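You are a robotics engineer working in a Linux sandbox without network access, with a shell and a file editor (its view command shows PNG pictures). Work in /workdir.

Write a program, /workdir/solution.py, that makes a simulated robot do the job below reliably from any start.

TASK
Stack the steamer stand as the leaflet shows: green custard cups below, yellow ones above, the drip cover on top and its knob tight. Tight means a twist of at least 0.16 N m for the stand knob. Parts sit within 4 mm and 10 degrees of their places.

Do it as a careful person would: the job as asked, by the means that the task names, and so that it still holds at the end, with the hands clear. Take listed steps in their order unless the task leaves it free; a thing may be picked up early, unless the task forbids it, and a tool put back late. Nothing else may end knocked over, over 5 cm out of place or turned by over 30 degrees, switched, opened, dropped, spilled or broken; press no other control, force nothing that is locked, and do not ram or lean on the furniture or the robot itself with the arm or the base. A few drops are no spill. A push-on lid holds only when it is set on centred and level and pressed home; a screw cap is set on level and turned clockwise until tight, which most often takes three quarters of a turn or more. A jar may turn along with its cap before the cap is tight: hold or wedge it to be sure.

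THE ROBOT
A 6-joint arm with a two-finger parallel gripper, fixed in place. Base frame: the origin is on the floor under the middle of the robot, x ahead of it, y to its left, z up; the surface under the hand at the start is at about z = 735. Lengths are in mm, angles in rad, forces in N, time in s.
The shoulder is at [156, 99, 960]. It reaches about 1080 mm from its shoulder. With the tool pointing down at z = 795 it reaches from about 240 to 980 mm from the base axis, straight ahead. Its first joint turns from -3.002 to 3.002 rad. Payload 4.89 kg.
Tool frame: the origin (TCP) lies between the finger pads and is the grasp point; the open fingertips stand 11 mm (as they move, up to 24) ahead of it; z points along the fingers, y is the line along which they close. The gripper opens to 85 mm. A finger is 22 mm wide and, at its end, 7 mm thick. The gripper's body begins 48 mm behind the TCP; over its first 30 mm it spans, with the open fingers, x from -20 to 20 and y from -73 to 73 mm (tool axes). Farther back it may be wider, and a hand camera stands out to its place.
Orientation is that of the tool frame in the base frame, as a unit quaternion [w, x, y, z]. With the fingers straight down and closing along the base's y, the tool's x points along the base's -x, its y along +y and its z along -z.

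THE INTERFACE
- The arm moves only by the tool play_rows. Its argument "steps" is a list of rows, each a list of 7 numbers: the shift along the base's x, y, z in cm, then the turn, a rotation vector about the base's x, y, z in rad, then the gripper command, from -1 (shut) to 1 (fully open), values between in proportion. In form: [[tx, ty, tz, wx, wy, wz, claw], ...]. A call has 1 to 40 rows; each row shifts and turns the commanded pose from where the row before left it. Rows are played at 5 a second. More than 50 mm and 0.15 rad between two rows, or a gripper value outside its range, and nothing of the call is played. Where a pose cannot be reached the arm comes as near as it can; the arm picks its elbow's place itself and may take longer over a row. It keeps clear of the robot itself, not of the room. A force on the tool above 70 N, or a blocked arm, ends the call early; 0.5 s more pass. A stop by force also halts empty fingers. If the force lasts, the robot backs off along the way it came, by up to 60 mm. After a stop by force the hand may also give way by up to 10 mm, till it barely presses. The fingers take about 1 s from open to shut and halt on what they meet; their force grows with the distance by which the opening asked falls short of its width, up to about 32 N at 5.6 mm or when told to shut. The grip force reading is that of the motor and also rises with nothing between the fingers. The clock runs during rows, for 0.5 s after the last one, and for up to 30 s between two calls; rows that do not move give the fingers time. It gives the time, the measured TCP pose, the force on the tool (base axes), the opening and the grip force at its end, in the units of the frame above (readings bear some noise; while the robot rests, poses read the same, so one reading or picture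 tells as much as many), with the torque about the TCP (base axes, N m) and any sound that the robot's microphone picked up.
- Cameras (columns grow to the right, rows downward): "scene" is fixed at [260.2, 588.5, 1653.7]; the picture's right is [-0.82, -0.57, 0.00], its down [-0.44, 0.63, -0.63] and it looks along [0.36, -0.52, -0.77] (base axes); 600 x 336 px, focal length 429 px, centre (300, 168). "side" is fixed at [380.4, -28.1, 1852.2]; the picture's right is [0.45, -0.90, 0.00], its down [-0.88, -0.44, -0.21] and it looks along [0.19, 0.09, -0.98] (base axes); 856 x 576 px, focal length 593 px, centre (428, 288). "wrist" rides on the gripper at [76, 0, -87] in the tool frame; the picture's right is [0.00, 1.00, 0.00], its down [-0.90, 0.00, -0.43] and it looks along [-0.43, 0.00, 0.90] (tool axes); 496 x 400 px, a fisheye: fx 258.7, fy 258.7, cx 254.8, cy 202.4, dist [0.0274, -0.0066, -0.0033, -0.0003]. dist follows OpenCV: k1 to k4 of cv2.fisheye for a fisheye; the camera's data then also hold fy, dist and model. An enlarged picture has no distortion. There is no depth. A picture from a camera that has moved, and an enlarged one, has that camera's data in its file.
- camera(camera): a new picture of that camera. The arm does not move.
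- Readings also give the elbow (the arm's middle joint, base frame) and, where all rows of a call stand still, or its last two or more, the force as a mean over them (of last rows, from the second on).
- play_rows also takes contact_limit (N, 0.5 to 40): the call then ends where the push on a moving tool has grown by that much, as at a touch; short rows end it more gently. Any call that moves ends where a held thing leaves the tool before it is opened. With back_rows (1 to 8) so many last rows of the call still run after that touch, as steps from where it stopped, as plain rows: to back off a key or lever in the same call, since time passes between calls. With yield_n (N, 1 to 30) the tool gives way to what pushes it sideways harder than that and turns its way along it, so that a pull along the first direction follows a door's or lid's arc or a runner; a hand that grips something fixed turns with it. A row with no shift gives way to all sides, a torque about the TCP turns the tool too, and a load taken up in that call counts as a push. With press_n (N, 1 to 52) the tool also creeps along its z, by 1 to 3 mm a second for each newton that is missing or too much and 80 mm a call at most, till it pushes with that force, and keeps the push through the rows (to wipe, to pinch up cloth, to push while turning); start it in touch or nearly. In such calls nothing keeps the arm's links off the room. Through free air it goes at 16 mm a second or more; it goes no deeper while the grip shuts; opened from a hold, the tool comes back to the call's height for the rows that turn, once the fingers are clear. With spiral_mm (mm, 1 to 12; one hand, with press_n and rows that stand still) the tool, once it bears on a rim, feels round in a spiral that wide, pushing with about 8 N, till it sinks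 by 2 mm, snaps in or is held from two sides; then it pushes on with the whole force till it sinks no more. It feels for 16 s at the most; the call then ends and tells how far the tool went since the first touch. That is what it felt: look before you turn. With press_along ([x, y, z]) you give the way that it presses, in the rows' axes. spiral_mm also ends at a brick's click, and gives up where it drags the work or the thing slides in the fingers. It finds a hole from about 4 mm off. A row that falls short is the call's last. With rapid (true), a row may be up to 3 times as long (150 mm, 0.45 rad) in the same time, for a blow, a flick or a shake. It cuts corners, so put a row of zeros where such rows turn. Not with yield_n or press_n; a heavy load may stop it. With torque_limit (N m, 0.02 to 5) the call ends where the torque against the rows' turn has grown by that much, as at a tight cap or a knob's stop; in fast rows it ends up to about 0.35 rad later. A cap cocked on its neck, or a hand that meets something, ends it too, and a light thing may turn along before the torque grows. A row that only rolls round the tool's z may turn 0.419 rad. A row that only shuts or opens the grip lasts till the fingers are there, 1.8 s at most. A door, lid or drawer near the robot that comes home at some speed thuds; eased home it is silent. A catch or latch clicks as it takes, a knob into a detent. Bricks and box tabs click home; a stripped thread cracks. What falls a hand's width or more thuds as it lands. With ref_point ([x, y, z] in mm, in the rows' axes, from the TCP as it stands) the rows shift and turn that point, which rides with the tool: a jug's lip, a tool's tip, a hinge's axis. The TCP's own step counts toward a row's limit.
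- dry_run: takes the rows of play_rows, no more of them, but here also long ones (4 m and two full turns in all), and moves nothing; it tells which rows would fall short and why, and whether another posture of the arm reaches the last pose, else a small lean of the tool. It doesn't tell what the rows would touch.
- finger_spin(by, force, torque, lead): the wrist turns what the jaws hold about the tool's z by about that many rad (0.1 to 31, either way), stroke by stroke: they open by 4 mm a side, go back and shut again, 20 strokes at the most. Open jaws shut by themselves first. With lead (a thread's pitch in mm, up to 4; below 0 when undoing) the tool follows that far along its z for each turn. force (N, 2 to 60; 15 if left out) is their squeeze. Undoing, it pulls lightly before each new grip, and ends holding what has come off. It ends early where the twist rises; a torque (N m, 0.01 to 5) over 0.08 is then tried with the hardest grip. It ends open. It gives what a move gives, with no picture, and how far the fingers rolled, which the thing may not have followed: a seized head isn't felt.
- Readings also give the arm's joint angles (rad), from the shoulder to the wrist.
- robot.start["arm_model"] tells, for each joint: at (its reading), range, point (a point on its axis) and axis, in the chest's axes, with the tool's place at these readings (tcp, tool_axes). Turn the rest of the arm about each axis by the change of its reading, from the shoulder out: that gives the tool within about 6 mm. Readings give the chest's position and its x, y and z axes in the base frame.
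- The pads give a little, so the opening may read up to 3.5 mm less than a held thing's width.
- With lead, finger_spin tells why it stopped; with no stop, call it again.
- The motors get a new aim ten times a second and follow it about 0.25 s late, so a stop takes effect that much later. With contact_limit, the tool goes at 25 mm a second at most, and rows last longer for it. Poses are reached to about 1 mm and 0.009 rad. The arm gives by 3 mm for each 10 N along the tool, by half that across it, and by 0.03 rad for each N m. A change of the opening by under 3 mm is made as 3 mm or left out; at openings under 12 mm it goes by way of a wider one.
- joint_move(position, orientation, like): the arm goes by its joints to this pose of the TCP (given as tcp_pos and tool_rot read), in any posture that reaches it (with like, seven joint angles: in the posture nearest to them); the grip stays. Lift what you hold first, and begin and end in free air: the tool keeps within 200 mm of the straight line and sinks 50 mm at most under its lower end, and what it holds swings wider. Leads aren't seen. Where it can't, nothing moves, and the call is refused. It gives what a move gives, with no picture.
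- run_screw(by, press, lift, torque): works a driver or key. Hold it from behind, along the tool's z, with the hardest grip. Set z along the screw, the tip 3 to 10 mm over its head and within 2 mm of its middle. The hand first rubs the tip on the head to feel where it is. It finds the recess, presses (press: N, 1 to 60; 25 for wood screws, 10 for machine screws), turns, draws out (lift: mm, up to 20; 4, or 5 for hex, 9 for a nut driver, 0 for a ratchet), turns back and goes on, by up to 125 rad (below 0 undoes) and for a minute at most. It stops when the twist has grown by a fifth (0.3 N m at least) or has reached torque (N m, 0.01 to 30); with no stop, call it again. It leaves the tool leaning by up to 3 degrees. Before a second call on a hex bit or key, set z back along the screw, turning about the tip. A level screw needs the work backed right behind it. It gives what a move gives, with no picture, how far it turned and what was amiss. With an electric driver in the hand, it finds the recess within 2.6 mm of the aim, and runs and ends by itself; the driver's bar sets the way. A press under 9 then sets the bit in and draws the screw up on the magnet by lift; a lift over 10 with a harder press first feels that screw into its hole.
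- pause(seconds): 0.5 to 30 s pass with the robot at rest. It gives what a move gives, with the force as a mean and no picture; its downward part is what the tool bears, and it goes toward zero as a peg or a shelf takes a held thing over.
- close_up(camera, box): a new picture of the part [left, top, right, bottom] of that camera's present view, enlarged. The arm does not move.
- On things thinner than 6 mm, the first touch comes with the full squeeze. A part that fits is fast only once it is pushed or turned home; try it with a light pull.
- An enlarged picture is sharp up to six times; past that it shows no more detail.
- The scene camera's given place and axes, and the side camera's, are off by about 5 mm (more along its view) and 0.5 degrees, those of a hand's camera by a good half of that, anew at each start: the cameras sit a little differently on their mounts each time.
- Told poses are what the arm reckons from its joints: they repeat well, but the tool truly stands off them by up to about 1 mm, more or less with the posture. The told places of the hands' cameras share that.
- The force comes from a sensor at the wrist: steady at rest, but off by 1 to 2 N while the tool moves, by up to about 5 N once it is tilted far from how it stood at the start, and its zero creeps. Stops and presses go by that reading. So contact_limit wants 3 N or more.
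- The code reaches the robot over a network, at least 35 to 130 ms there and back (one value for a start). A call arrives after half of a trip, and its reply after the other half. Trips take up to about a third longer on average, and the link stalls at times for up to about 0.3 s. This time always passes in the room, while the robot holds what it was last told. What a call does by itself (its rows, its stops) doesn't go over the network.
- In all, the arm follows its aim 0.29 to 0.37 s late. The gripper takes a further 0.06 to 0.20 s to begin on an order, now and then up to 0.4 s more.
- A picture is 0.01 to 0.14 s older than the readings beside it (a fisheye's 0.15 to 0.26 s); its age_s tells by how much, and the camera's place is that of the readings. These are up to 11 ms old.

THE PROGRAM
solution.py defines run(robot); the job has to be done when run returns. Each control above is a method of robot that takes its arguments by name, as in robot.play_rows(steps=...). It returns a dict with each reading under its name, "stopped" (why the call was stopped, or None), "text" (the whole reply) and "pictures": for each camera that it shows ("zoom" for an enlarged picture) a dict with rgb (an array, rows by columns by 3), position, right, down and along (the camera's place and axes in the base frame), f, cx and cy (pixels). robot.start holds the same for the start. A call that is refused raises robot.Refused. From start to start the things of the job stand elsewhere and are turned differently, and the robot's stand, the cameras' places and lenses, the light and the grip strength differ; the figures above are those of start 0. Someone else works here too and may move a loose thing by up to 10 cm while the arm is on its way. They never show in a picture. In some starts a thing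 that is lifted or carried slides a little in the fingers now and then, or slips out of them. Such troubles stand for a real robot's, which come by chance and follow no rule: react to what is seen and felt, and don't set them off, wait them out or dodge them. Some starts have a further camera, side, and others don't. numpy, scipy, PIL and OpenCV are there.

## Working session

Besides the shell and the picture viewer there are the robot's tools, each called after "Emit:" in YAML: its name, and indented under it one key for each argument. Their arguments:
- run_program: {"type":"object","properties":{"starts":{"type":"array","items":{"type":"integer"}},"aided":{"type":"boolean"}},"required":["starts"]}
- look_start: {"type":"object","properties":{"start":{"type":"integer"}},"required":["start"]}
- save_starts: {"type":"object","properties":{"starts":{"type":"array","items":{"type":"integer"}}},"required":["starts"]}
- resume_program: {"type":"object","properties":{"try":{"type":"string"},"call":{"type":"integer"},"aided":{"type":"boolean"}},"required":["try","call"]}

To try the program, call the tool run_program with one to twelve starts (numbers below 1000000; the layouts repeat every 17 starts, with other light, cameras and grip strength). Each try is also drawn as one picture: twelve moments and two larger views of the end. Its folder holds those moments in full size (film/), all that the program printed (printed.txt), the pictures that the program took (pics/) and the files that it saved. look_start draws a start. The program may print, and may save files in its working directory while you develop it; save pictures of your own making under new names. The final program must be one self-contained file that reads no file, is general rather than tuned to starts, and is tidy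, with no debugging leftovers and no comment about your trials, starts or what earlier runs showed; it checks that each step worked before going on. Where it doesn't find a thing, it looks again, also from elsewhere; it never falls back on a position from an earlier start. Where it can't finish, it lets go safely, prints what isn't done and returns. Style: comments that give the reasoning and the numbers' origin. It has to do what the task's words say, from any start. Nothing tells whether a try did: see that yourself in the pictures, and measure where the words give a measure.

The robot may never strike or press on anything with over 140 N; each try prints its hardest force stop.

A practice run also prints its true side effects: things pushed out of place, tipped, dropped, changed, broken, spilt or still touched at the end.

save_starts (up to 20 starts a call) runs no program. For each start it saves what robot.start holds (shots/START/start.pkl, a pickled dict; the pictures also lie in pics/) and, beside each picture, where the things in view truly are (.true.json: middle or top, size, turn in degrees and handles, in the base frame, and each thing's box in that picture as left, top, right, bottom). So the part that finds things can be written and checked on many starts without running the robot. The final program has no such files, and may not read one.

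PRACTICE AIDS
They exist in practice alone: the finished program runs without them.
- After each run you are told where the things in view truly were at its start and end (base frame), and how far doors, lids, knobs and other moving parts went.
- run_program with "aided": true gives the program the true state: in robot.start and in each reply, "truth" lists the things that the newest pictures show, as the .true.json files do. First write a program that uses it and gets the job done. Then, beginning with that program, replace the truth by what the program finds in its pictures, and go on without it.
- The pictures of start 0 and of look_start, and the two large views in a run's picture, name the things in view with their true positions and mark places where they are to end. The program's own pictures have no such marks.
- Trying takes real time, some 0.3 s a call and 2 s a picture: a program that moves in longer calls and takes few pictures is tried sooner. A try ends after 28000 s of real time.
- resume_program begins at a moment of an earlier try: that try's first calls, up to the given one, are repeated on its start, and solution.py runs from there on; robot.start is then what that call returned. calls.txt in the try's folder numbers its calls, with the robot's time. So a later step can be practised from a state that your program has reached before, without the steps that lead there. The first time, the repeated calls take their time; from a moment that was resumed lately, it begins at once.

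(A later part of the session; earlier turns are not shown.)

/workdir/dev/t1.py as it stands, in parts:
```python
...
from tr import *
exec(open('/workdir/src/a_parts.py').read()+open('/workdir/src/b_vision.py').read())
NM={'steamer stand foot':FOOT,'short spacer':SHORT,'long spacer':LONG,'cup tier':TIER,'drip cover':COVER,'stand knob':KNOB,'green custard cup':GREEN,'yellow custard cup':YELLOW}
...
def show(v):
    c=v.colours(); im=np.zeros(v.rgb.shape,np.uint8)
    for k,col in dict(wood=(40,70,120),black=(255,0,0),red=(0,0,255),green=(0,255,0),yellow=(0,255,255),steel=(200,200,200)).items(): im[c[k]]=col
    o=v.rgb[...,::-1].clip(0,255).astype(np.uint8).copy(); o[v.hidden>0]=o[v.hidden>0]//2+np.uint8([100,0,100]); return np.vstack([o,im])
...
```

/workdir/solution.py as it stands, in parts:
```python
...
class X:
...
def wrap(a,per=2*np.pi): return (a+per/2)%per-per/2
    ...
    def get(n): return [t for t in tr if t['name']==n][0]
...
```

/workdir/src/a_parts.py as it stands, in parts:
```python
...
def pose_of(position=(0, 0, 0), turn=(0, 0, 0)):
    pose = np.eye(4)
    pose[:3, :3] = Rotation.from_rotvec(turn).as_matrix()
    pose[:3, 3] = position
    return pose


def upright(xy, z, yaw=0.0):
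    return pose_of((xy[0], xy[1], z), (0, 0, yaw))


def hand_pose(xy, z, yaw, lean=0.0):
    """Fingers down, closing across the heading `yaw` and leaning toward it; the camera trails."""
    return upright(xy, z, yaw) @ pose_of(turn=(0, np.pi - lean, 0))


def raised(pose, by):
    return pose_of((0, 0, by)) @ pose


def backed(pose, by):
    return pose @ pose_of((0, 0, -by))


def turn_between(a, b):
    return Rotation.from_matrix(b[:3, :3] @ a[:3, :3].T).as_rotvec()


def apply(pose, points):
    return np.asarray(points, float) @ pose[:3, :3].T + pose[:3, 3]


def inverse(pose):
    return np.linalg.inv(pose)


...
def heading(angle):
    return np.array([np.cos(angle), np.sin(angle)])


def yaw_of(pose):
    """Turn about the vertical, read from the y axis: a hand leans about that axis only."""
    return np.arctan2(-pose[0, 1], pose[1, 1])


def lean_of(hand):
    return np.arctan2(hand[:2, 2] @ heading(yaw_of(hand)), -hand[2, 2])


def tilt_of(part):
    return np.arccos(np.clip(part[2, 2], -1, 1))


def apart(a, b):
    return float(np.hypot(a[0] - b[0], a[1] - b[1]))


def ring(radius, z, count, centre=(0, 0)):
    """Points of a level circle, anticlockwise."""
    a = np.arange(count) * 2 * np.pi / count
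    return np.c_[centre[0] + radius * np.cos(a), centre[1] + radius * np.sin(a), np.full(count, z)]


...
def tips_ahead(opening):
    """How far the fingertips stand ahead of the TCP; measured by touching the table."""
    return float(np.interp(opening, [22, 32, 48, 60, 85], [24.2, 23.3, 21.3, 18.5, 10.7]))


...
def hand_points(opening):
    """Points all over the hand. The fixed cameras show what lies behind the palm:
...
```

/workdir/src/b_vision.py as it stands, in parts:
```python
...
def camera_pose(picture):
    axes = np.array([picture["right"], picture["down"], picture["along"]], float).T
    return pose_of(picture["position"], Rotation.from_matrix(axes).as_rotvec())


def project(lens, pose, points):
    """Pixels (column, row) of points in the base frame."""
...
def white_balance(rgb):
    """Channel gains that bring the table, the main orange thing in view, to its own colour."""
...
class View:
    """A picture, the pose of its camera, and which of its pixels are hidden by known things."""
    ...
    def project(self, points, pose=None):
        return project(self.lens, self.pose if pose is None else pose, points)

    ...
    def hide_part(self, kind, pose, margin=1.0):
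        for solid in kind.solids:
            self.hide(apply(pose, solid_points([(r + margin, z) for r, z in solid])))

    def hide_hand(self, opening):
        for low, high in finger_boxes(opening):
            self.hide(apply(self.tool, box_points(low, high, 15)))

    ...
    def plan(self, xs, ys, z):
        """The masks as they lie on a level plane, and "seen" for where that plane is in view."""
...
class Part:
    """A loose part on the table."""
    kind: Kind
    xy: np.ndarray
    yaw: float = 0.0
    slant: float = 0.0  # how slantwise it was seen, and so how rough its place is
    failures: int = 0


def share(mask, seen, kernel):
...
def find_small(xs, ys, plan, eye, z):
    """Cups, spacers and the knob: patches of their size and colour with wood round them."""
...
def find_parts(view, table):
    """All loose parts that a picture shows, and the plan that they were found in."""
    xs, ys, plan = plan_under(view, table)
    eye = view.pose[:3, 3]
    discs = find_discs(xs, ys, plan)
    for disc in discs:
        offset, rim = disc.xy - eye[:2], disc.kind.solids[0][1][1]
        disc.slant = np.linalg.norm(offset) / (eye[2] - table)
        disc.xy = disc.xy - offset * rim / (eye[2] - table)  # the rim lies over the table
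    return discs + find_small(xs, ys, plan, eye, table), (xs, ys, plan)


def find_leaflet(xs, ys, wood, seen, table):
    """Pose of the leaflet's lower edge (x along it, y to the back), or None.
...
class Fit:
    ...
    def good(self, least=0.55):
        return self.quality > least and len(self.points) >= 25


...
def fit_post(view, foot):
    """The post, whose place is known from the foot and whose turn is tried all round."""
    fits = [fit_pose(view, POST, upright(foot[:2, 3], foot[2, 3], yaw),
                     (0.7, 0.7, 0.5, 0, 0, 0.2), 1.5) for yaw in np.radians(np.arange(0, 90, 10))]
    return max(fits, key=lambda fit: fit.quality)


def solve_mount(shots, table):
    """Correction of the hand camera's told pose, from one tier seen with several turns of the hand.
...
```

```bash
cd /workdir && cat > src/c_arm.py <<'E'


# ---------------------------------------------------------------------------- the arm

class Trouble(Exception):
    """Something didn't go as planned; the step begins anew, with a fresh look."""


class Arm:
    """Moves the hand, and tells which poses it can reach."""

    ROW_TURN = 0.14   # a row may turn by 0.15 rad
    TWIST = 2.8       # the last joint ends at 2.96 rad
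    BENT = 0.3        # an elbow that is straighter than this follows badly

    def __init__(self, robot):
        self.robot, self.reading, self.claw = robot, robot.start, 1.0
        model = robot.start["arm_model"]
        chest = pose_of(robot.start["chest position"])
        chest[:3, :3] = np.transpose(robot.start["chest axes"])
        real = np.any(model["axis"], axis=1)  # one of the seven joints only fills a gap
        self.points = apply(chest, model["point"])[real]
        self.axes = (np.array(model["axis"]) @ chest[:3, :3].T)[real]
        self.at, self.limits = np.array(model["at"])[real], np.array(model["range"])[real]
        self.home = self.pose
        self.centre = self.points[0, :2]
        self.sidestep = (self.points[5] - self.points[0]) @ self.axes[1]

    @property
    def pose(self):
        w, x, y, z = self.reading["tool_rot"]
        return pose_of(self.reading["tcp_pos"], Rotation.from_quat([x, y, z, w]).as_rotvec())

    @property
    def opening(self):
        return self.reading["opening"]

    def azimuth(self, xy):
        return np.arctan2(xy[1] - self.centre[1], xy[0] - self.centre[0])

    def bearing(self, xy):
        """The first joint's angle with the hand at xy, which lies beside the arm's plane."""
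        return self.azimuth(xy) - np.arcsin(self.sidestep / max(apart(xy, self.centre), 200))

    def to_polar(self, pose):
        """(radius, azimuth, z, twist of the wrist, lean). Straight lines between such
        coordinates keep clear of the robot's body and of the ends of the last joint."""
        xy = pose[:2, 3]
        return np.array([apart(xy, self.centre), self.azimuth(xy), pose[2, 3],
                         wrap(yaw_of(pose) - self.bearing(xy)), lean_of(pose)])

    def from_polar(self, radius, azimuth, z, twist, lean=0.0):
        xy = self.centre + radius * heading(azimuth)
        return hand_pose(xy, z, self.bearing(xy) + twist, lean)

    def forward(self, angles):
        pose, points, axes = np.eye(4), [], []
        for point, axis, angle in zip(self.points, self.axes, angles - self.at):
            points.append(apply(pose, point))
            axes.append(pose[:3, :3] @ axis)
            pose = pose @ pose_of(point, axis * angle) @ pose_of(-point)
        return pose @ self.home, np.array(points), np.array(axes)

    def links(self, pose):
        """Points along the arm from the elbow on, or None if the pose is out of easy reach."""
        angles = self.at.copy()
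        angles[0], angles[5] = self.bearing(pose[:2, 3]), -self.to_polar(pose)[3]
        for _ in range(15):
            reached, points, axes = self.forward(angles)
            miss = np.r_[pose[:3, 3] - reached[:3, 3], 300 * turn_between(reached, pose)]
            if np.linalg.norm(miss) < 1:
                inside = (angles > self.limits[:, 0] + 0.05) & (angles < self.limits[:, 1] - 0.05)
                if not inside.all() or angles[2] < self.BENT or abs(angles[5]) > self.TWIST + 0.08:
                    return None
                wrist = points[5] - axes[5] * ((points[5] - points[4]) @ axes[5])
                chain = [points[2], points[3], points[4], wrist, points[5]]
                return np.vstack([np.linspace(a, b, 9) for a, b in zip(chain, chain[1:])])
            slopes = np.c_[np.cross(axes, reached[:3, 3] - points), 300 * axes].T
            step = np.linalg.solve(slopes.T @ slopes + 10 * np.eye(6), slopes.T @ miss)
            angles += step / max(1, abs(step).max() / 0.5)
        return None

    def play(self, rows, **limits):
        """Play rows of shift (mm) and turn; tells whether they ran to their end."""
        steps = [[*map(float, np.divide(row, (10, 10, 10, 1, 1, 1))), self.claw] for row in rows]
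        for first in range(0, len(steps), 40):
            self.reading = self.robot.play_rows(steps=steps[first:first + 40], **limits)
            if self.reading["stopped"] or "out of reach" in self.reading["text"]:
                return False
        return True

    def rows_to(self, poses, stride):
        """Rows begin at the measured pose, so that no error piles up."""
        rows, last = [], self.pose
        for pose in poses:
            shift, turn = pose[:3, 3] - last[:3, 3], turn_between(last, pose)
            count = int(np.ceil(max(np.linalg.norm(shift) / stride,
                                    np.linalg.norm(turn) / self.ROW_TURN, 1e-9)))
            rows += [np.r_[shift, turn] / count] * count
            last = pose
        return rows

    def move(self, *poses, stride=40.0):
        """Through free air. The last row stands still, as the arm and the camera lag."""
        if not self.play(self.rows_to(poses, stride) + [np.zeros(6)]):
            raise Trouble("a move was stopped: " + str(self.reading["stopped"]))

    def feel(self, pose, limit=5.0, stride=3.0):
        """Slowly toward a pose, until something pushes back; tells whether it got there."""
        return self.play(self.rows_to([pose], stride), contact_limit=limit)

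    def grip(self, width):
        self.claw = float(np.clip(width / 42.5 - 1, -1, 1))
        self.play([np.zeros(6)] * 2)


class Eye:
    """The hand camera."""

    def __init__(self, arm):
        self.arm = arm
        self.lens = arm.robot.start["pictures"]["wrist"]
        self.told = inverse(arm.pose) @ camera_pose(self.lens)
        self.mount = np.eye(4)  # how it truly sits, against its told pose
        self.gains = white_balance(self.lens["rgb"])

    def view(self, picture):
        told = camera_pose(picture)
        return View(picture, told @ self.mount, self.gains, told @ inverse(self.told))

    def wide(self):
        view = self.view(self.arm.robot.camera(camera="wrist")["pictures"]["wrist"])
        view.hide_hand(self.arm.opening)
        return view

    def close_up(self, points, margin):
        """An enlarged picture of these points, with `margin` mm round them."""
        pose = self.arm.pose @ self.told @ self.mount
        pixels = project(self.lens, pose, points)
        scale = self.lens["f"] / np.linalg.norm(points - pose[:3, 3], axis=1).min()
        size = np.array(self.lens["rgb"].shape[1::-1])
        # A box of 84 pixels is six times enlarged; a smaller one would show no more.
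        half = int(np.clip(np.ptp(pixels, axis=0).max() / 2 + margin * scale, 42, size[1] / 2))
        u, v = ((pixels.min(0) + pixels.max(0)) / 2).clip(half, size - half).astype(int).tolist()
        reply = self.arm.robot.close_up(camera="wrist", box=[u - half, v - half, u + half, v + half])
        return self.view(reply["pictures"]["zoom"])
E
cat > src/d_world.py <<'E'


# ---------------------------------------------------------------------------- the table

class World:
    """What is known to be where."""

    PITCH = 6.0  # mm to a cell of the table's map

    def __init__(self):
        self.table = 735.0   # as the task gives it, until the fingers have touched it
        self.loose = []
        self.leaflet = None
        self.stand = None    # pose of the foot, turned as the post is
        self.stack = []      # (kind, pose on the stand) of what has been set
        self.xs = self.ys = np.arange(-1300, 1300, self.PITCH)
        self.wood = np.zeros((len(self.ys), len(self.xs)), bool)
        self.seen = self.wood.copy()

    def on_stand(self):
        if self.stand is None:
            return []
        return [(kind, self.stand @ pose)
                for kind, pose in [(FOOT, np.eye(4)), (POST, np.eye(4))] + self.stack]

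    def take_in(self, view):
        """Bring the map and the list of loose parts up to date with a wide picture."""
        for kind, pose in self.on_stand():
            view.hide_part(kind, pose, 3)
        coarse = view.plan(self.xs, self.ys, self.table)
        self.wood |= coarse["wood"]
        self.seen |= coarse["seen"]
        found, (xs, ys, plan) = find_parts(view, self.table)
        for old in list(self.loose):
            place = np.hypot(*np.meshgrid(xs - old.xy[0], ys - old.xy[1])) < old.kind.radius + 8
            if place.any() and plan["wood"][place].mean() > 0.93:
                self.loose.remove(old)
        for new in found:
            twins = [old for old in self.loose
                     if apart(old.xy, new.xy) < 0.8 * (old.kind.radius + new.kind.radius) + 4]
            for old in twins:
                # Glare may bleach green to yellow, never the other way round.
                if {old.kind, new.kind} == set(CUPS) and old.failures == 0:
                    old.kind = new.kind = GREEN
                new.failures = max(new.failures, old.failures)
            if all(new.slant < max(old.slant, 0.6) or apart(old.xy, new.xy) > 15 for old in twins):
                self.loose = [old for old in self.loose if old not in twins] + [new]

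    def gaps(self, points, but=None):
        """Distance of each point from all that stands on the table; parts count as cylinders."""
        things = self.on_stand() + [(part.kind, upright(part.xy, self.table))
                                    for part in self.loose if part is not but]
        gaps = np.full(len(points), 200.0)
        for kind, pose in things:
            beside = np.hypot(*(points[:, :2] - pose[:2, 3]).T)
            if beside.min() < kind.radius + 100:
                for radius, top in (circle for solid in kind.solids for circle in solid[1:]):
                    out, over = beside - radius, points[:, 2] - pose[2, 3] - top
                    gaps = np.minimum(gaps, np.hypot(out.clip(0), over.clip(0)))
        if self.leaflet is not None:
            x, y, z = apply(inverse(self.leaflet), points).T
            before = z * np.sin(LEAFLET_LEAN) - y * np.cos(LEAFLET_LEAN)
            gaps = np.minimum(gaps, np.max([abs(x) - LEAFLET_HALF, before, y - LEAFLET_DEPTH,
                                            z - LEAFLET_HEIGHT], axis=0) - 4)  # its place is rough
        return gaps

    def free_spots(self, kind, arm):
        """Bare places for a part, within easy reach: roomy and near ones first."""
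        x, y = np.meshgrid(self.xs, self.ys)
        bare = self.wood.copy()
        for xy, radius in ([(part.xy, part.kind.radius) for part in self.loose]
                           + [(self.stand[:2, 3], TIER.radius + 40)]):
            bare &= np.hypot(x - xy[0], y - xy[1]) > radius
        room = cv2.distanceTransform(np.uint8(bare), cv2.DIST_L2, 5) * self.PITCH - kind.radius
        radius, here = np.hypot(x - arm.centre[0], y - arm.centre[1]), arm.pose[:2, 3]
        score = np.minimum(room, 45) - 0.05 * np.hypot(x - here[0], y - here[1])
        score[(radius < 380) | (radius > 800) | (room < 8)] = -np.inf
        while np.isfinite(score.max()):
            xy = np.array([x.flat[score.argmax()], y.flat[score.argmax()]])
            score[np.hypot(x - xy[0], y - xy[1]) < 40] = -np.inf
            yield xy
E
cat > src/e_job.py <<'E'


# ---------------------------------------------------------------------------- the job

SQUEEZE = 8.0   # asking this much under a part's width gives the full grip, about 32 N
SLACK = 14.0    # and this much over it lets the fingers pass beside the part
HOVER = 55.0    # fingertips this high over the table clear every loose part by 25 mm
OVER_POST = POST_TOP + 20


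def part_points(kind):
    """Points all over a part, also across a disc's underside."""
    rings = [circle for solid in kind.solids for circle in solid]
    rings += [(r, 0) for r in np.arange(kind.solids[0][0][0], 0, -14)]
    return np.vstack([ring(r, z, 8 + int(r / 2)) for r, z in rings])


class Job:
    def __init__(self, robot):
        self.robot = robot
        self.arm, self.world = Arm(robot), World()
        self.eye = Eye(self.arm)
        self.held = None   # (kind, pose in the tool frame)
        self.deck = None   # (kind, pose) of the stand's topmost disc, as last measured
        scene = robot.start["pictures"]["scene"]
        along = np.array(scene["along"])
        self.ahead = self.arm.azimuth(
            scene["position"] + along * (self.world.table - scene["position"][2]) / along[2])

    # ------------------------------------------------------------------------ getting about

    def body(self, opening=None):
        """Points of the hand and of what it holds, in the tool frame."""
        points = hand_points(self.arm.opening if opening is None else opening)
        if self.held:
            points = np.vstack([points, apply(self.held[1], part_points(self.held[0]))])
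        return points

    def gap(self, pose, body, but=None):
        """Room between the robot and all else at a pose of the hand; below 0 if out of reach."""
        links = self.arm.links(pose)
        if links is None:
            return -1.0
        thickness = 58  # of the forearm and the wrist's housings, from their axes
        return min(self.world.gaps(apply(pose, body), but).min(),
                   self.world.gaps(links).min() - thickness,
                   links[:, 2].min() - self.world.table - thickness)

    def route(self, goal, widest):
        """A way to the goal that stays within a radius of the robot, or None.

        A load goes low, where it has the shortest fall, and rises only where it has to."""
        arm, body = self.arm, self.body()
        first, last = arm.to_polar(arm.pose), arm.to_polar(goal)
        ends = np.array([first, first, last, last])
        ends[1:3, 0] = ends[1:3, 0].clip(0, widest)
        ends[:, 2] = (min if self.held else max)(first[2], last[2])
        places = [ends[0]]
        for a, b in zip(ends, ends[1:]):
            effort = abs(b - a) * (1, max(a[0], b[0]), 0, 0, 0) / 28 + abs(b - a) * (0, 1, 0, 1, 1) / 0.2
            places += list(np.linspace(a, b, 1 + int(np.ceil(effort.max() - 1e-6)))[1:])
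        poses = [arm.from_polar(*place) for place in places]
        top = max([self.world.table + POST_TOP] + [pose[2, 3] + kind.height
                                                   for kind, pose in self.world.on_stand()]) + 20
        rises = np.array([0 if self.gap(pose, body) > 18 else max(0, top - apply(pose, body)[:, 2].min())
                          for pose in poses])
        steps = abs(np.subtract.outer(*[np.arange(len(poses))] * 2))
        rises = (rises - 30 * (steps - 1).clip(0)).max(1)  # early, and on a ramp
        poses = [raised(pose, rise) for pose, rise in zip(poses, rises)]
        return poses + [goal] if all(self.gap(pose, body) > 3 for pose in poses) else None

    def travel(self, goal):
        for widest in (np.inf, 800, 720, 620):
            poses = self.route(goal, widest)
            if poses:
                return self.arm.move(*poses, stride=32 if self.held else 45)
        raise Trouble("no free way")

    def pose_for(self, xy, z, yaw):
        """The hand's pose, at this yaw, that has the held part upright with its underside at z."""
        tool = inverse(self.held[1])
        return upright(xy, z, yaw - yaw_of(tool)) @ tool

    # ------------------------------------------------------------------------ getting ready

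    def survey(self, shift=0.0):
        """Wide pictures from over the leaflet's height, round where the scene camera aims."""
        near = [(500, a, 0.0) for a in (-0.6, 0, 0.6)]
        far = [(700, a, 0.3) for a in (0.72, 0.24, -0.24, -0.72)]
        side = 1 if self.arm.azimuth(self.arm.pose[:2, 3]) < self.ahead else -1
        for radius, angle, lean in near + far:
            self.travel(self.arm.from_polar(radius + 100 * shift, self.ahead + side * (angle + shift),
                                            self.world.table + 340, 0.2, lean))
            self.world.take_in(self.eye.wide())

    def look_at(self, xy):
        """A wide picture from over a place, or from as near to it as the hand safely gets."""
        arm, world = self.arm, self.world
        for short in (30, 90, 150, 210, 270):
            radius = max(apart(xy, arm.centre) - short, 360)
            pose = arm.from_polar(radius, arm.azimuth(xy), world.table + 205, 0.2, short / 600 - 0.05)
            if self.gap(pose, self.body()) > 25:
                self.travel(pose)
                return world.take_in(self.eye.wide())
        raise Trouble("no place to look from")

    def find(self, kind):
        """A loose part of this kind that has just been seen from close by."""
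        world = self.world
        for shift in (None, None, None, 0.0, None, None, 0.3, None, -0.3, None, None):
            known = [part for part in world.loose if part.kind is kind]
            if shift is not None:
                self.survey(shift)
            elif known:
                post = self.arm.pose[:2, 3]
                part = min(known, key=lambda p: (p.failures, p.slant > 1, apart(p.xy, post)))
                self.look_at(part.xy)
                fresh = [p for p in world.loose if p.kind is kind and p.failures <= part.failures
                         and p.seen is world.newest and apart(p.xy, part.xy) < 40]
                if fresh:
                    return fresh[0]
                part.failures += 1
        raise Trouble(f"no {kind.name} in sight")

    def touch_table(self):
        arm, world = self.arm, self.world
        xy = next(world.free_spots(GREEN, arm))
        arm.grip(22)
        above = hand_pose(xy, world.table + HOVER + tips_ahead(22), arm.azimuth(xy))
        self.travel(above)
        if arm.feel(raised(above, -HOVER - 30), limit=4, stride=2.5):
            raise Trouble("the table isn't where it should be")
        world.table = arm.pose[2, 3] - tips_ahead(arm.opening)
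        arm.move(above)
        arm.grip(85)

    def calibrate(self):
        """Measure how the camera sits, on a tier seen with three turns and from two heights."""
        arm, world = self.arm, self.world
        part = self.find(TIER)
        part.failures += 1
        tier, shots = upright(part.xy, world.table, part.yaw), []
        for height, twist in ((205, -2.1), (205, 0), (205, 2.1), (110, 1.0), (110, 0), (110, -1.0)):
            pose = hand_pose(part.xy, world.table + height, arm.bearing(part.xy) + twist)
            if len(shots) < 4 and self.gap(pose, self.body()) > 20:
                self.travel(pose)
                view = self.eye.close_up(apply(tier, part_points(TIER)), 18)
                view.hide_hand(arm.opening)
                fit = fit_pose(view, TIER, tier, (8, 8, 4, 0.01, 0.01, 0.1), 14)
                if fit.good(0.7):
                    shots.append((view, fit))
        if len(shots) >= 3:
            mount, error = solve_mount(shots, world.table)
            if error < 0.35:  # sound pictures agree to 0.2 mm
                self.eye.mount, part.failures = self.eye.mount @ mount, 0
                return
        raise Trouble("the pictures of the tier don't agree")

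    def prepare(self):
        world = self.world
        self.survey()
        world.leaflet = find_leaflet(world.xs, world.ys, world.wood, world.seen, world.table)
        foot = self.find(FOOT)
        world.loose.remove(foot)
        world.stand = upright(foot.xy, world.table)
        self.touch_table()
        self.calibrate()
        world.stand[2, 3] = world.table
        self.deck = (FOOT, world.stand)
        self.travel(self.over_stand(self.arm.azimuth(foot.xy)))
        self.locate_stand()
        self.read_post()

    # ------------------------------------------------------------------------ the stand

    def over_stand(self, yaw):
        xy, z = self.world.stand[:2, 3], self.world.table + OVER_POST
        return self.pose_for(xy, z, yaw) if self.held else hand_pose(xy, z + 35, yaw)

    def stand_view(self, kind, pose, margin):
        """A close-up of a part on the stand; all that lies higher, or is held, is hidden."""
        view = self.eye.close_up(apply(pose, part_points(kind)), margin)
        view.hide_hand(self.arm.opening)
        for other, place in self.world.on_stand():
            if other is not kind and place[2, 3] + other.height > pose[2, 3] + 4:
                view.hide_part(other, place, 2)
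        if self.held:
            view.hide_part(self.held[0], view.tool @ self.held[1], 3)
        return view

    def locate_stand(self):
        """Measure the stand anew, by its topmost disc."""
        world, (kind, old) = self.world, self.deck
        view = self.stand_view(kind, old, 14)
        tilt = 0.002 if kind is FOOT else 0.02  # the others rock on the post
        fit = fit_pose(view, kind, old, (5, 5, 0.7, tilt, tilt, 0.06 * (kind is TIER)), 10)
        if not fit.good():
            raise Trouble("the stand isn't where it was")
        self.deck = (kind, fit.pose)
        hub = apply(fit.pose, (0, 0, 9))
        play = 1.2 if kind is COVER else 0  # of its round bore on the post
        if apart(hub, world.stand[:2, 3]) > play:
            world.stand = upright(hub, world.table, yaw_of(world.stand))

    def read_post(self):
        """The turn of the square post."""
        view = self.eye.close_up(apply(self.world.stand, ring(6, SHOULDER - 8, 8)), 4)
        fit = fit_post(view, self.world.stand)
        if not fit.good(0.6):
            raise Trouble("the post's faces can't be made out")
        self.world.stand = upright(self.world.stand[:2, 3], self.world.table, yaw_of(fit.pose))

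    # ------------------------------------------------------------------------ picking up

    def plan_grasp(self, part):
        """The roomiest grasp; the hand leans outward only for a part beyond its plumb reach."""
        arm, world, kind = self.arm, self.world, part.kind
        body, best, choice = self.body(kind.width + SLACK), -np.inf, None
        for lean, twist in product((0, 0.3, 0.45, 0.6), 0.2 + np.arange(-11, 11) * 0.26):
            cost = 2 * abs(twist - 0.2) + (8 + 5 * lean) * (lean > 0)
            if 14 - cost <= best or lean and abs(twist) > 1:
                continue
            # The middle of the fingertips' edge lies on the part's axis; no corner is too low.
            tips = hand_pose(part.xy, world.table + kind.tips + 11.5 * np.sin(lean),
                             arm.bearing(part.xy) + twist, lean)
            grasp = backed(tips, tips_ahead(kind.width))
            hover = backed(grasp, HOVER / np.cos(lean))
            gap = min(self.gap(grasp, body, part), self.gap(hover, body, part), 14)
            if gap > 2 and gap - cost > best and arm.links(raised(hover, 125)) is not None:
                best, choice = gap - cost, (grasp, hover)
        if choice is None:
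            raise Trouble(f"the hand can't get at the {kind.name}")
        return choice

    def measure(self, part):
        """The exact pose of a part on the table."""
        rough = upright(part.xy, self.world.table, part.yaw)
        view = self.eye.close_up(apply(rough, part_points(part.kind)), 14)
        view.hide_hand(self.arm.opening)
        fit = fit_pose(view, part.kind, rough, (6, 6, 0.7, 0, 0, 0.1 * (part.kind is TIER)), 8)
        if not fit.good(0.65):
            raise Trouble(f"the {part.kind.name} isn't as it was seen")
        return fit.pose

    def pick_up(self, kind):
        arm, world = self.arm, self.world
        part = self.find(kind)
        part.failures += 1
        grasp, hover = self.plan_grasp(part)
        arm.grip(kind.width + SLACK)
        self.travel(hover)
        pose = self.measure(part)
        shift = pose_of([*(pose[:2, 3] - part.xy), 0])
        grasp, hover, part.xy = shift @ grasp, shift @ hover, pose[:2, 3]
        arm.move(backed(grasp, HOVER - 20))
        if not arm.feel(grasp, stride=5):
            arm.move(hover)
            raise Trouble(f"a finger met something beside the {kind.name}")
        arm.grip(kind.width - SQUEEZE)
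        if abs(arm.opening - kind.width) > 3.5:  # so much the pads may give
            arm.grip(kind.width + SLACK)
            arm.move(hover)
            raise Trouble(f"the fingers missed the {kind.name}")
        held = inverse(arm.pose) @ upright(part.xy, world.table, yaw_of(pose if kind is TIER else grasp))
        held[1, 3] = 0  # the fingers have centred it
        world.loose.remove(part)
        self.held = (kind, held)
        arm.move(raised(grasp, HOVER), stride=14)
        self.check_hold()

    def check_hold(self):
        """See how the part sits in the fingers; it can slide along the pads and tilt between them."""
        kind, held = self.held
        if abs(self.arm.opening - kind.width) > 3.5:
            raise Trouble(f"the {kind.name} has slipped")
        view = self.eye.close_up(apply(self.arm.pose @ held, part_points(kind)), 6)
        view.hide_hand(self.arm.opening)
        pads = view.tool @ pose_of((0, 0, tips_ahead(kind.width) - 7))
        fit = fit_pose(view, kind, view.tool @ held, (0.7, 0.3, 3, 0.003, 0.04, 0.02 * (kind is TIER)),
                       5, pads)
        self.hold_fit = inverse(view.tool) @ fit.pose

    def let_go(self):
        kind, self.held = self.held[0], None
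        self.arm.grip(kind.width + SLACK)

    def set_aside(self):
        """Stand the held part on a free place of the table."""
        arm, world, (kind, _) = self.arm, self.world, self.held
        body = self.body(kind.width + SLACK)
        for xy in world.free_spots(kind, arm):
            for twist in (0.2, 0.7, -0.3, 1.2, -0.8, 1.8, -1.4):
                pose = self.pose_for(xy, world.table, arm.bearing(xy) + twist)
                if min(self.gap(pose, body), self.gap(raised(pose, HOVER), body)) > 6:
                    self.travel(raised(pose, HOVER))
                    arm.move(raised(pose, 20))
                    arm.feel(raised(pose, -8), limit=4)
                    world.loose.append(Part(kind, xy, yaw_of(pose @ self.held[1])))
                    self.let_go()
                    return arm.move(backed(pose, HOVER))
        raise Trouble("no free place on the table")

    def fetch(self, kind):
        self.pick_up(kind)
        if abs(lean_of(self.arm.pose)) > 0.1:  # bring it nearer, then take it plumb
            self.set_aside()
            self.pick_up(kind)

    # ------------------------------------------------------------------------ setting

    def underside(self):
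        return (self.arm.pose @ self.held[1])[2, 3] - self.world.table

    def thread(self, seat):
        """Put the held part over the post and lower it as far as the palm allows."""
        arm, world, (kind, held) = self.arm, self.world, self.held
        xy = world.stand[:2, 3]
        yaw = arm.azimuth(xy)
        if kind is TIER:
            yaw += wrap(yaw_of(world.stand) + yaw_of(inverse(held)) - yaw, np.pi / 2)
        if kind in DISCS:  # it would hide the stand, so look from beside it
            side = np.sign((inverse(self.over_stand(yaw)) @ arm.pose)[1, 3])
            self.travel(self.over_stand(yaw) @ pose_of((70, 150 * side, 0)))
        else:
            self.travel(self.over_stand(yaw))
        self.locate_stand()
        self.travel(self.over_stand(yaw))
        self.check_hold()
        xy = world.stand[:2, 3]
        arm.move(self.pose_for(xy, world.table + POST_TOP + 4, yaw))
        lowest = max(seat - 1, POST_TOP + 2.5 - PALM - held[2, 3])
        for turn in (0, 0, 0.06, -0.06, 0.12, -0.12):
            if turn:
                arm.move(self.pose_for(xy, world.table + SHOULDER + 4, yaw + turn))
            arm.feel(self.pose_for(xy, world.table + lowest, yaw + turn), limit=6)
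            if self.underside() < max(SHOULDER - 10, seat + 12.5) or self.underside() > SHOULDER + 8:
                break
        if self.underside() > max(SHOULDER - 10, seat + 12.5):
            arm.move(self.over_stand(yaw))
            raise Trouble(f"the {kind.name} doesn't go over the post")
        if kind is KNOB:
            return
        self.let_go()
        arm.move(self.over_stand(yaw + turn), stride=20)
        self.confirm(kind, upright(xy, world.table + seat, yaw + turn - yaw_of(inverse(held))))

    def set_cup(self, seat):
        """Hang the held cup in a free hole, with the fingers across and the camera outside."""
        arm, world, (kind, _) = self.arm, self.world, self.held

        def holes():
            return apply(self.deck[1] @ pose_of(turn=(0, 0, np.pi / 4)), ring(HOLE_CIRCLE, 3, 4))

        def twist(hole):
            return wrap(np.arctan2(*(world.stand[:2, 3] - hole[:2])[::-1]) - arm.bearing(hole))

        cups = [pose[:2, 3] for other, pose in world.on_stand() if other is kind]
        free = [i for i, hole in enumerate(holes()) if all(apart(hole, cup) > 35 for cup in cups)]
        # Where the wrist runs out, the fingers stand askew: that hole is best filled first.
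        index = max(free, key=lambda i: abs(twist(holes()[i])))
        yaw = arm.bearing(holes()[index]) + np.clip(twist(holes()[index]), -arm.TWIST, arm.TWIST)
        self.travel(self.pose_for(holes()[index], world.table + OVER_POST, yaw))
        self.locate_stand()
        hole = holes()[index]
        arm.move(self.pose_for(hole, world.table + OVER_POST, yaw),
                 self.pose_for(hole, hole[2] + 14, yaw), stride=25)
        self.check_hold()
        arm.move(self.pose_for(hole, hole[2] + 4, yaw))
        arm.feel(self.pose_for(hole, world.table + seat - 0.5, yaw), limit=4)
        if self.underside() > seat + 5:
            arm.move(self.pose_for(hole, world.table + OVER_POST, yaw))
            raise Trouble(f"the {kind.name} doesn't go into its hole")
        self.let_go()
        arm.move(hand_pose(hole, world.table + OVER_POST + 35, yaw), stride=25)
        self.confirm(kind, upright(hole, world.table + seat))

    def confirm(self, kind, pose):
        """See that a part which has been let go sits in its place."""
        view = self.eye.close_up(apply(pose, part_points(kind)), 8)
        view.hide_hand(self.arm.opening)
        view.hide_part(POST, self.world.stand, 1)
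        tilt = 0.02 * (kind in DISCS)
        fit = fit_pose(view, kind, pose, (1, 1, 2, tilt, tilt, 0.06 * (kind is TIER)), 5)
        if not fit.good() or np.linalg.norm(fit.pose[:3, 3] - pose[:3, 3]) > 4:
            raise Trouble(f"the {kind.name} isn't seen in its place")
        self.world.stack.append((kind, inverse(self.world.stand) @ pose))
        if kind in DISCS:
            self.deck = (kind, fit.pose)

    def step(self, kind, seat):
        for _ in range(4):
            try:
                self.fetch(kind)
                return self.set_cup(seat) if kind in CUPS else self.thread(seat)
            except Trouble as trouble:
                print(f"Again: {trouble}.")
                if self.held and abs(self.arm.opening - kind.width) > 3.5:
                    self.let_go()
                    self.arm.grip(85)
                    self.world.take_in(self.eye.wide())
                elif self.held:
                    self.set_aside()
        raise Trouble(f"the {kind.name} couldn't be set")


def run(robot):
    job = Job(robot)
    try:
        job.prepare()
        for kind, seat in STEPS:
            job.step(kind, seat)
    except Trouble as trouble:
        print("Not done:", trouble)
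E
python3 - <<'E'
s=open('/workdir/src/b_vision.py').read()
s=s.replace("    failures: int = 0\n","    failures: int = 0\n    seen: View = None   # the picture that it was found in\n")
s=s.replace('''    return discs + find_small(xs, ys, plan, eye, table), (xs, ys, plan)''','''    found = discs + find_small(xs, ys, plan, eye, table)
    return [part for part in found if part.slant < 1.3], (xs, ys, plan)''')
open('/workdir/src/b_vision.py','w').write(s)
s=open('/workdir/src/d_world.py').read()
s=s.replace("        for new in found:\n","        self.newest = view\n        for new in found:\n            new.seen = view\n").replace("        self.loose = []\n","        self.loose = []\n        self.newest = None   # the last wide picture\n")
s=s.replace("new.slant < max(old.slant, 0.6) or","new.slant < max(old.slant, 0.9) or")
open('/workdir/src/d_world.py','w').write(s)
E
cat > dev/tail.py <<'E'


# ======== development logging (not part of the final program) ========
import pickle as _pk, time as _tm, sys as _sys, traceback as _tb
_LOG = open('log.txt', 'w'); _N = [0, 0]; _T0 = _tm.time(); _JOB = [None]; _TRUTH = [None]
def _log(*a):
    print(*a, file=_LOG); _LOG.flush()
def _f(x, n=1): return np.round(np.asarray(x, float), n).tolist()
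class _Proxy:
    def __init__(s, r): s.r = r; s.start = r.start; s.Refused = r.Refused
    def __getattr__(s, name):
        def call(**k):
            t = _tm.time(); r = getattr(s.r, name)(**k); _N[0] += 1
            if 'tcp_pos' in r:
                extra = [l for l in r['text'].split('\n') if not any(l.startswith(p) for p in ('time_s', 'tcp_pos', 'tool_rot', 'ft_force', 'moment', 'opening', 'finger_force', 'joint angles', 'elbow', 'chest', 'mean force', 'truth'))]
                _log('  #%d' % _N[0], name, len(k.get('steps', [])), {a: b for a, b in k.items() if a != 'steps'} or '', 't=%.0f' % r['time_s'], r['tcp_pos'], 'F', r['ft_force'], 'M', r['moment'], 'op', r['opening'], r['finger_force'], 'j6', r['joint angles'][-1], '(%.0fs)' % (_tm.time() - t), ' | '.join(extra)[:300])
            else:
                _N[1] += 1; p = list(r['pictures'].values())[0]
                _pk.dump(dict(pic=dict(p), truth=r.get('truth'), opening=_JOB[0].arm.opening, mount=_JOB[0].eye.mount, gains=_JOB[0].eye.gains, told=_JOB[0].eye.told, held=_JOB[0].held and (_JOB[0].held[0].name, _JOB[0].held[1])), open('p%03d.pkl' % _N[0], 'wb'))
                _log('  #%d' % _N[0], name, k)
            if r.get('truth'): _TRUTH[0] = r['truth']
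            return r
        return call
def _tr(kind, pose):
    if not _TRUTH[0]: return ''
    t = min(_TRUTH[0], key=lambda t: np.linalg.norm(apply(pose, (0, 0, kind.height / 2)) - t['centre']))
    return 'TRUE %s %s yaw %s tilt %s z %s' % (t['name'][:12], t['centre'], t['yaw'], t['tilt'], t['foot_top_z'])
_fit_pose = fit_pose
def fit_pose(view, kind, start, *a, **k):
    f = _fit_pose(view, kind, start, *a, **k)
    if _sys._getframe(1).f_code.co_name in ('<listcomp>', 'fit_post'): return f
    d = view.tool[:3, :3].T @ (f.pose[:3, 3] - start[:3, 3])
    _log('    fit', _sys._getframe(1).f_code.co_name, kind.name, 'q=%.2f n=%d' % (f.quality, len(f.points)), _f(f.pose[:3, 3]), 'yaw %.1f tilt %.1f' % (np.degrees(yaw_of(f.pose)), np.degrees(tilt_of(f.pose))), 'd_tool', _f(d), _f(np.degrees(view.tool[:3, :3].T @ turn_between(start, f.pose))), _tr(kind, f.pose))
    o = view.rgb[..., ::-1].clip(0, 255).astype(np.uint8).copy(); o[view.hidden > 0] = o[view.hidden > 0] // 4 * 3 + np.uint8([50, 0, 50])
    for p in view.project(apply(f.pose, f.points)) if len(f.points) else []: cv2.circle(o, tuple(np.round(p * 8).astype(int)), 12, (255, 0, 0), -1, cv2.LINE_AA, 3)
    cv2.imwrite('f%03d.jpg' % _N[0], o)
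    return f
def _wrap(cls, name, show=None):
    fn = getattr(cls, name) if cls else globals()[name]
    def w(*a, **k):
        if cls and not show: _log('>', name, *[getattr(x, 'name', None) or getattr(getattr(x, 'kind', None), 'name', None) or (_f(x) if np.size(x) < 4 else '') for x in a[1:] if not callable(x)])
        try: r = fn(*a, **k)
        except Trouble as e:
            if not getattr(e, 'logged', 0): _log('!! TROUBLE in', name, e); e.logged = 1
            raise
        if show: _log('    =', name, show(a, r))
        return r
    setattr(cls, name, w) if cls else globals().__setitem__(name, w)
for _n in [n for n in vars(Job) if callable(getattr(Job, n)) and n not in ('__init__', 'body', 'gap', 'route', 'travel', 'pose_for', 'over_stand', 'stand_view', 'underside', 'holding')]: _wrap(Job, _n)
_wrap(Job, 'travel', lambda a, r: _f(a[0].arm.to_polar(a[1]), 2))
_wrap(World, 'take_in', lambda a, r: '%d: ' % len(a[0].loose) + ' '.join('%s%s(%.0f,%.0f)' % ('*' * (p.seen is a[0].newest), ''.join(w[0] for w in p.kind.name.split()), *p.xy) for p in sorted(a[0].loose, key=lambda p: p.kind.name)))
_wrap(None, 'find_leaflet', lambda a, r: None if r is None else (_f(r[:3, 3]), round(np.degrees(yaw_of(r)))))
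_wrap(None, 'solve_mount', lambda a, r: (_f(r[0][:3, 3], 2), _f(r[1], 2), 'table', a[1]))
_wrap(None, 'fit_post', lambda a, r: ('q=%.2f' % r.quality, _f(r.pose[:3, 3] - a[1][:3, 3]), 'yaw %.1f' % np.degrees(yaw_of(r.pose)), _tr(FOOT, a[1])))
_init = Job.__init__
def _ini(s, robot): _init(s, robot); _JOB[0] = s
Job.__init__ = _ini
_step = Job.step
def _stp(s, *a):
    _log('== STEP', len(s.world.stack), 'call', _N[0], 'real %.0f' % (_tm.time() - _T0))
    _pk.dump(dict(mount=s.eye.mount, gains=s.eye.gains, told=s.eye.told, table=s.world.table, stand=s.world.stand), open('state%03d.pkl' % _N[0], 'wb'))
    return _step(s, *a)
Job.step = _stp
_run = run
def run(robot):
    try: _run(_Proxy(robot))
    except Exception:
        _log(_tb.format_exc()); print(_tb.format_exc()[-400:])
    _log('END real %.0f' % (_tm.time() - _T0))
E
cat > dev/build.sh <<'E'
#!/bin/sh
cd /workdir; cat src/[a-z]_*.py > solution.py
[ "$1" = final ] || cat dev/tail.py >> solution.py
python3 -c "import ast;ast.parse(open('/workdir/solution.py').read())" && wc -l solution.py
E
chmod +x dev/build.sh; dev/build.sh
```

```text
1318 solution.py
```

Emit:
run_program:
  starts: [0,4]
  aided: true

```text
start 0: the program ran to its end; ended at 344 s after 172 calls; force stops 0; side effects: none; picture: runs/007_start0/film.png
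truly, at the start (base frame, mm): steamer stand foot middle [419.0, 6.0, 810.0], turned 3.0 degrees; short spacer middle [574.0, 12.0, 745.0], turned 64.0 degrees; cup tier middle [550.0, 185.0, 744.0], turned -90.0 degrees; green custard cup middle [751.0, 429.0, 750.0], turned 85.0 degrees; green custard cup middle [374.0, 128.0, 750.0], turned 171.0 degrees; green custard cup middle [322.0, -200.0, 750.0], turned 66.0 degrees; green custard cup middle [414.0, -261.0, 750.0], turned 9.0 degrees; long spacer middle [656.0, -46.0, 750.0], turned -2.0 degrees; cup tier middle [752.0, 164.0, 744.0], turned -19.0 degrees; yellow custard cup middle [681.0, 326.0, 750.0], turned -10.0 degrees; yellow custard cup middle [574.0, 328.0, 750.0], turned -179.0 degrees; yellow custard cup middle [668.0, -217.0, 750.0], turned -106.0 degrees; yellow custard cup middle [615.0, -317.0, 750.0], turned 46.0 degrees; short spacer middle [650.0, -145.0, 745.0], turned -53.0 degrees; drip cover middle [771.0, -50.0, 750.0], turned -173.0 degrees; stand knob middle [770.0, -302.0, 749.0], turned 90.0 degrees
truly, at the end (base frame, mm): steamer stand foot middle [419.0, 6.0, 810.0], turned 3.0 degrees; short spacer middle [644.0, 36.0, 745.0], turned 64.0 degrees; cup tier middle [419.0, 6.0, 778.0], turned -84.0 degrees; green custard cup middle [751.0, 429.0, 750.0], turned 85.0 degrees; green custard cup middle [572.0, -105.0, 750.0], turned -169.0 degrees; green custard cup middle [322.0, -200.0, 750.0], turned 66.0 degrees; green custard cup middle [414.0, -261.0, 750.0], turned 9.0 degrees; long spacer middle [656.0, -46.0, 750.0], turned -2.0 degrees; cup tier middle [752.0, 164.0, 744.0], turned -19.0 degrees; yellow custard cup middle [681.0, 326.0, 750.0], turned -10.0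 degrees; yellow custard cup middle [574.0, 328.0, 750.0], turned -179.0 degrees; yellow custard cup middle [668.0, -217.0, 750.0], turned -106.0 degrees; yellow custard cup middle [615.0, -317.0, 750.0], turned 46.0 degrees; short spacer middle [420.0, 6.0, 759.0], turned -43.0 degrees; drip cover middle [771.0, -50.0, 750.0], turned -173.0 degrees; stand knob middle [770.0, -302.0, 749.0], turned 90.0 degrees
Again: the fingers missed the short spacer.
Again: the green cup doesn't go into its hole.
Again: the green cup doesn't go into its hole.
Again: the green cup doesn't go into its hole.
Again: the green cup doesn't go into its hole.
Not done: the green cup couldn't be set

start 4: the program ran to its end; ended at 377 s after 201 calls; force stops 0; side effects: none; picture: runs/007_start4/film.png
truly, at the start (base frame, mm): steamer stand foot middle [571.0, 655.0, 810.0], turned -50.0 degrees; short spacer middle [369.0, 519.0, 745.0], turned 18.0 degrees; cup tier middle [270.0, 606.0, 744.0], turned -46.0 degrees; green custard cup middle [300.0, 835.0, 750.0], turned -42.0 degrees; green custard cup middle [322.0, 462.0, 750.0], turned 67.0 degrees; green custard cup middle [669.0, 201.0, 750.0], turned 142.0 degrees; green custard cup middle [470.0, 222.0, 750.0], turned -129.0 degrees; long spacer middle [490.0, 286.0, 750.0], turned 140.0 degrees; cup tier middle [400.0, 750.0, 744.0], turned -44.0 degrees; yellow custard cup middle [223.0, 796.0, 750.0], turned -108.0 degrees; yellow custard cup middle [348.0, 962.0, 750.0], turned 34.0 degrees; yellow custard cup middle [464.0, 482.0, 750.0], turned -16.0 degrees; yellow custard cup middle [877.0, 465.0, 750.0], turned 106.0 degrees; short spacer middle [509.0, 348.0, 745.0], turned 112.0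 degrees; drip cover middle [696.0, 518.0, 750.0], turned 126.0 degrees; stand knob middle [448.0, 401.0, 749.0], turned 19.0 degrees
truly, at the end (base frame, mm): steamer stand foot middle [571.0, 655.0, 810.0], turned -50.0 degrees; short spacer middle [571.0, 656.0, 759.0], turned -1.0 degrees; cup tier middle [270.0, 606.0, 744.0], turned -46.0 degrees; green custard cup middle [555.0, 464.0, 750.0], turned -74.0 degrees; green custard cup middle [575.0, 705.0, 771.0], turned -86.0 degrees; green custard cup middle [669.0, 201.0, 750.0], turned 142.0 degrees; green custard cup middle [470.0, 222.0, 750.0], turned -129.0 degrees; long spacer middle [490.0, 286.0, 750.0], turned 140.0 degrees; cup tier middle [571.0, 655.0, 778.0], turned -50.0 degrees; yellow custard cup middle [223.0, 796.0, 750.0], turned -108.0 degrees; yellow custard cup middle [348.0, 962.0, 750.0], turned 34.0 degrees; yellow custard cup middle [464.0, 482.0, 750.0], turned -16.0 degrees; yellow custard cup middle [877.0, 465.0, 750.0], turned 106.0 degrees; short spacer middle [509.0, 348.0, 745.0], turned 112.0 degrees; drip cover middle [696.0, 518.0, 750.0], turned 126.0 degrees; stand knob middle [448.0, 401.0, 749.0], turned 19.0 degrees
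Again: the green cup doesn't go into its hole.
Again: the green cup doesn't go into its hole.
Again: the green cup doesn't go into its hole.
Again: the green cup doesn't go into its hole.
Again: the green cup doesn't go into its hole.
Not done: the green cup couldn't be set
```

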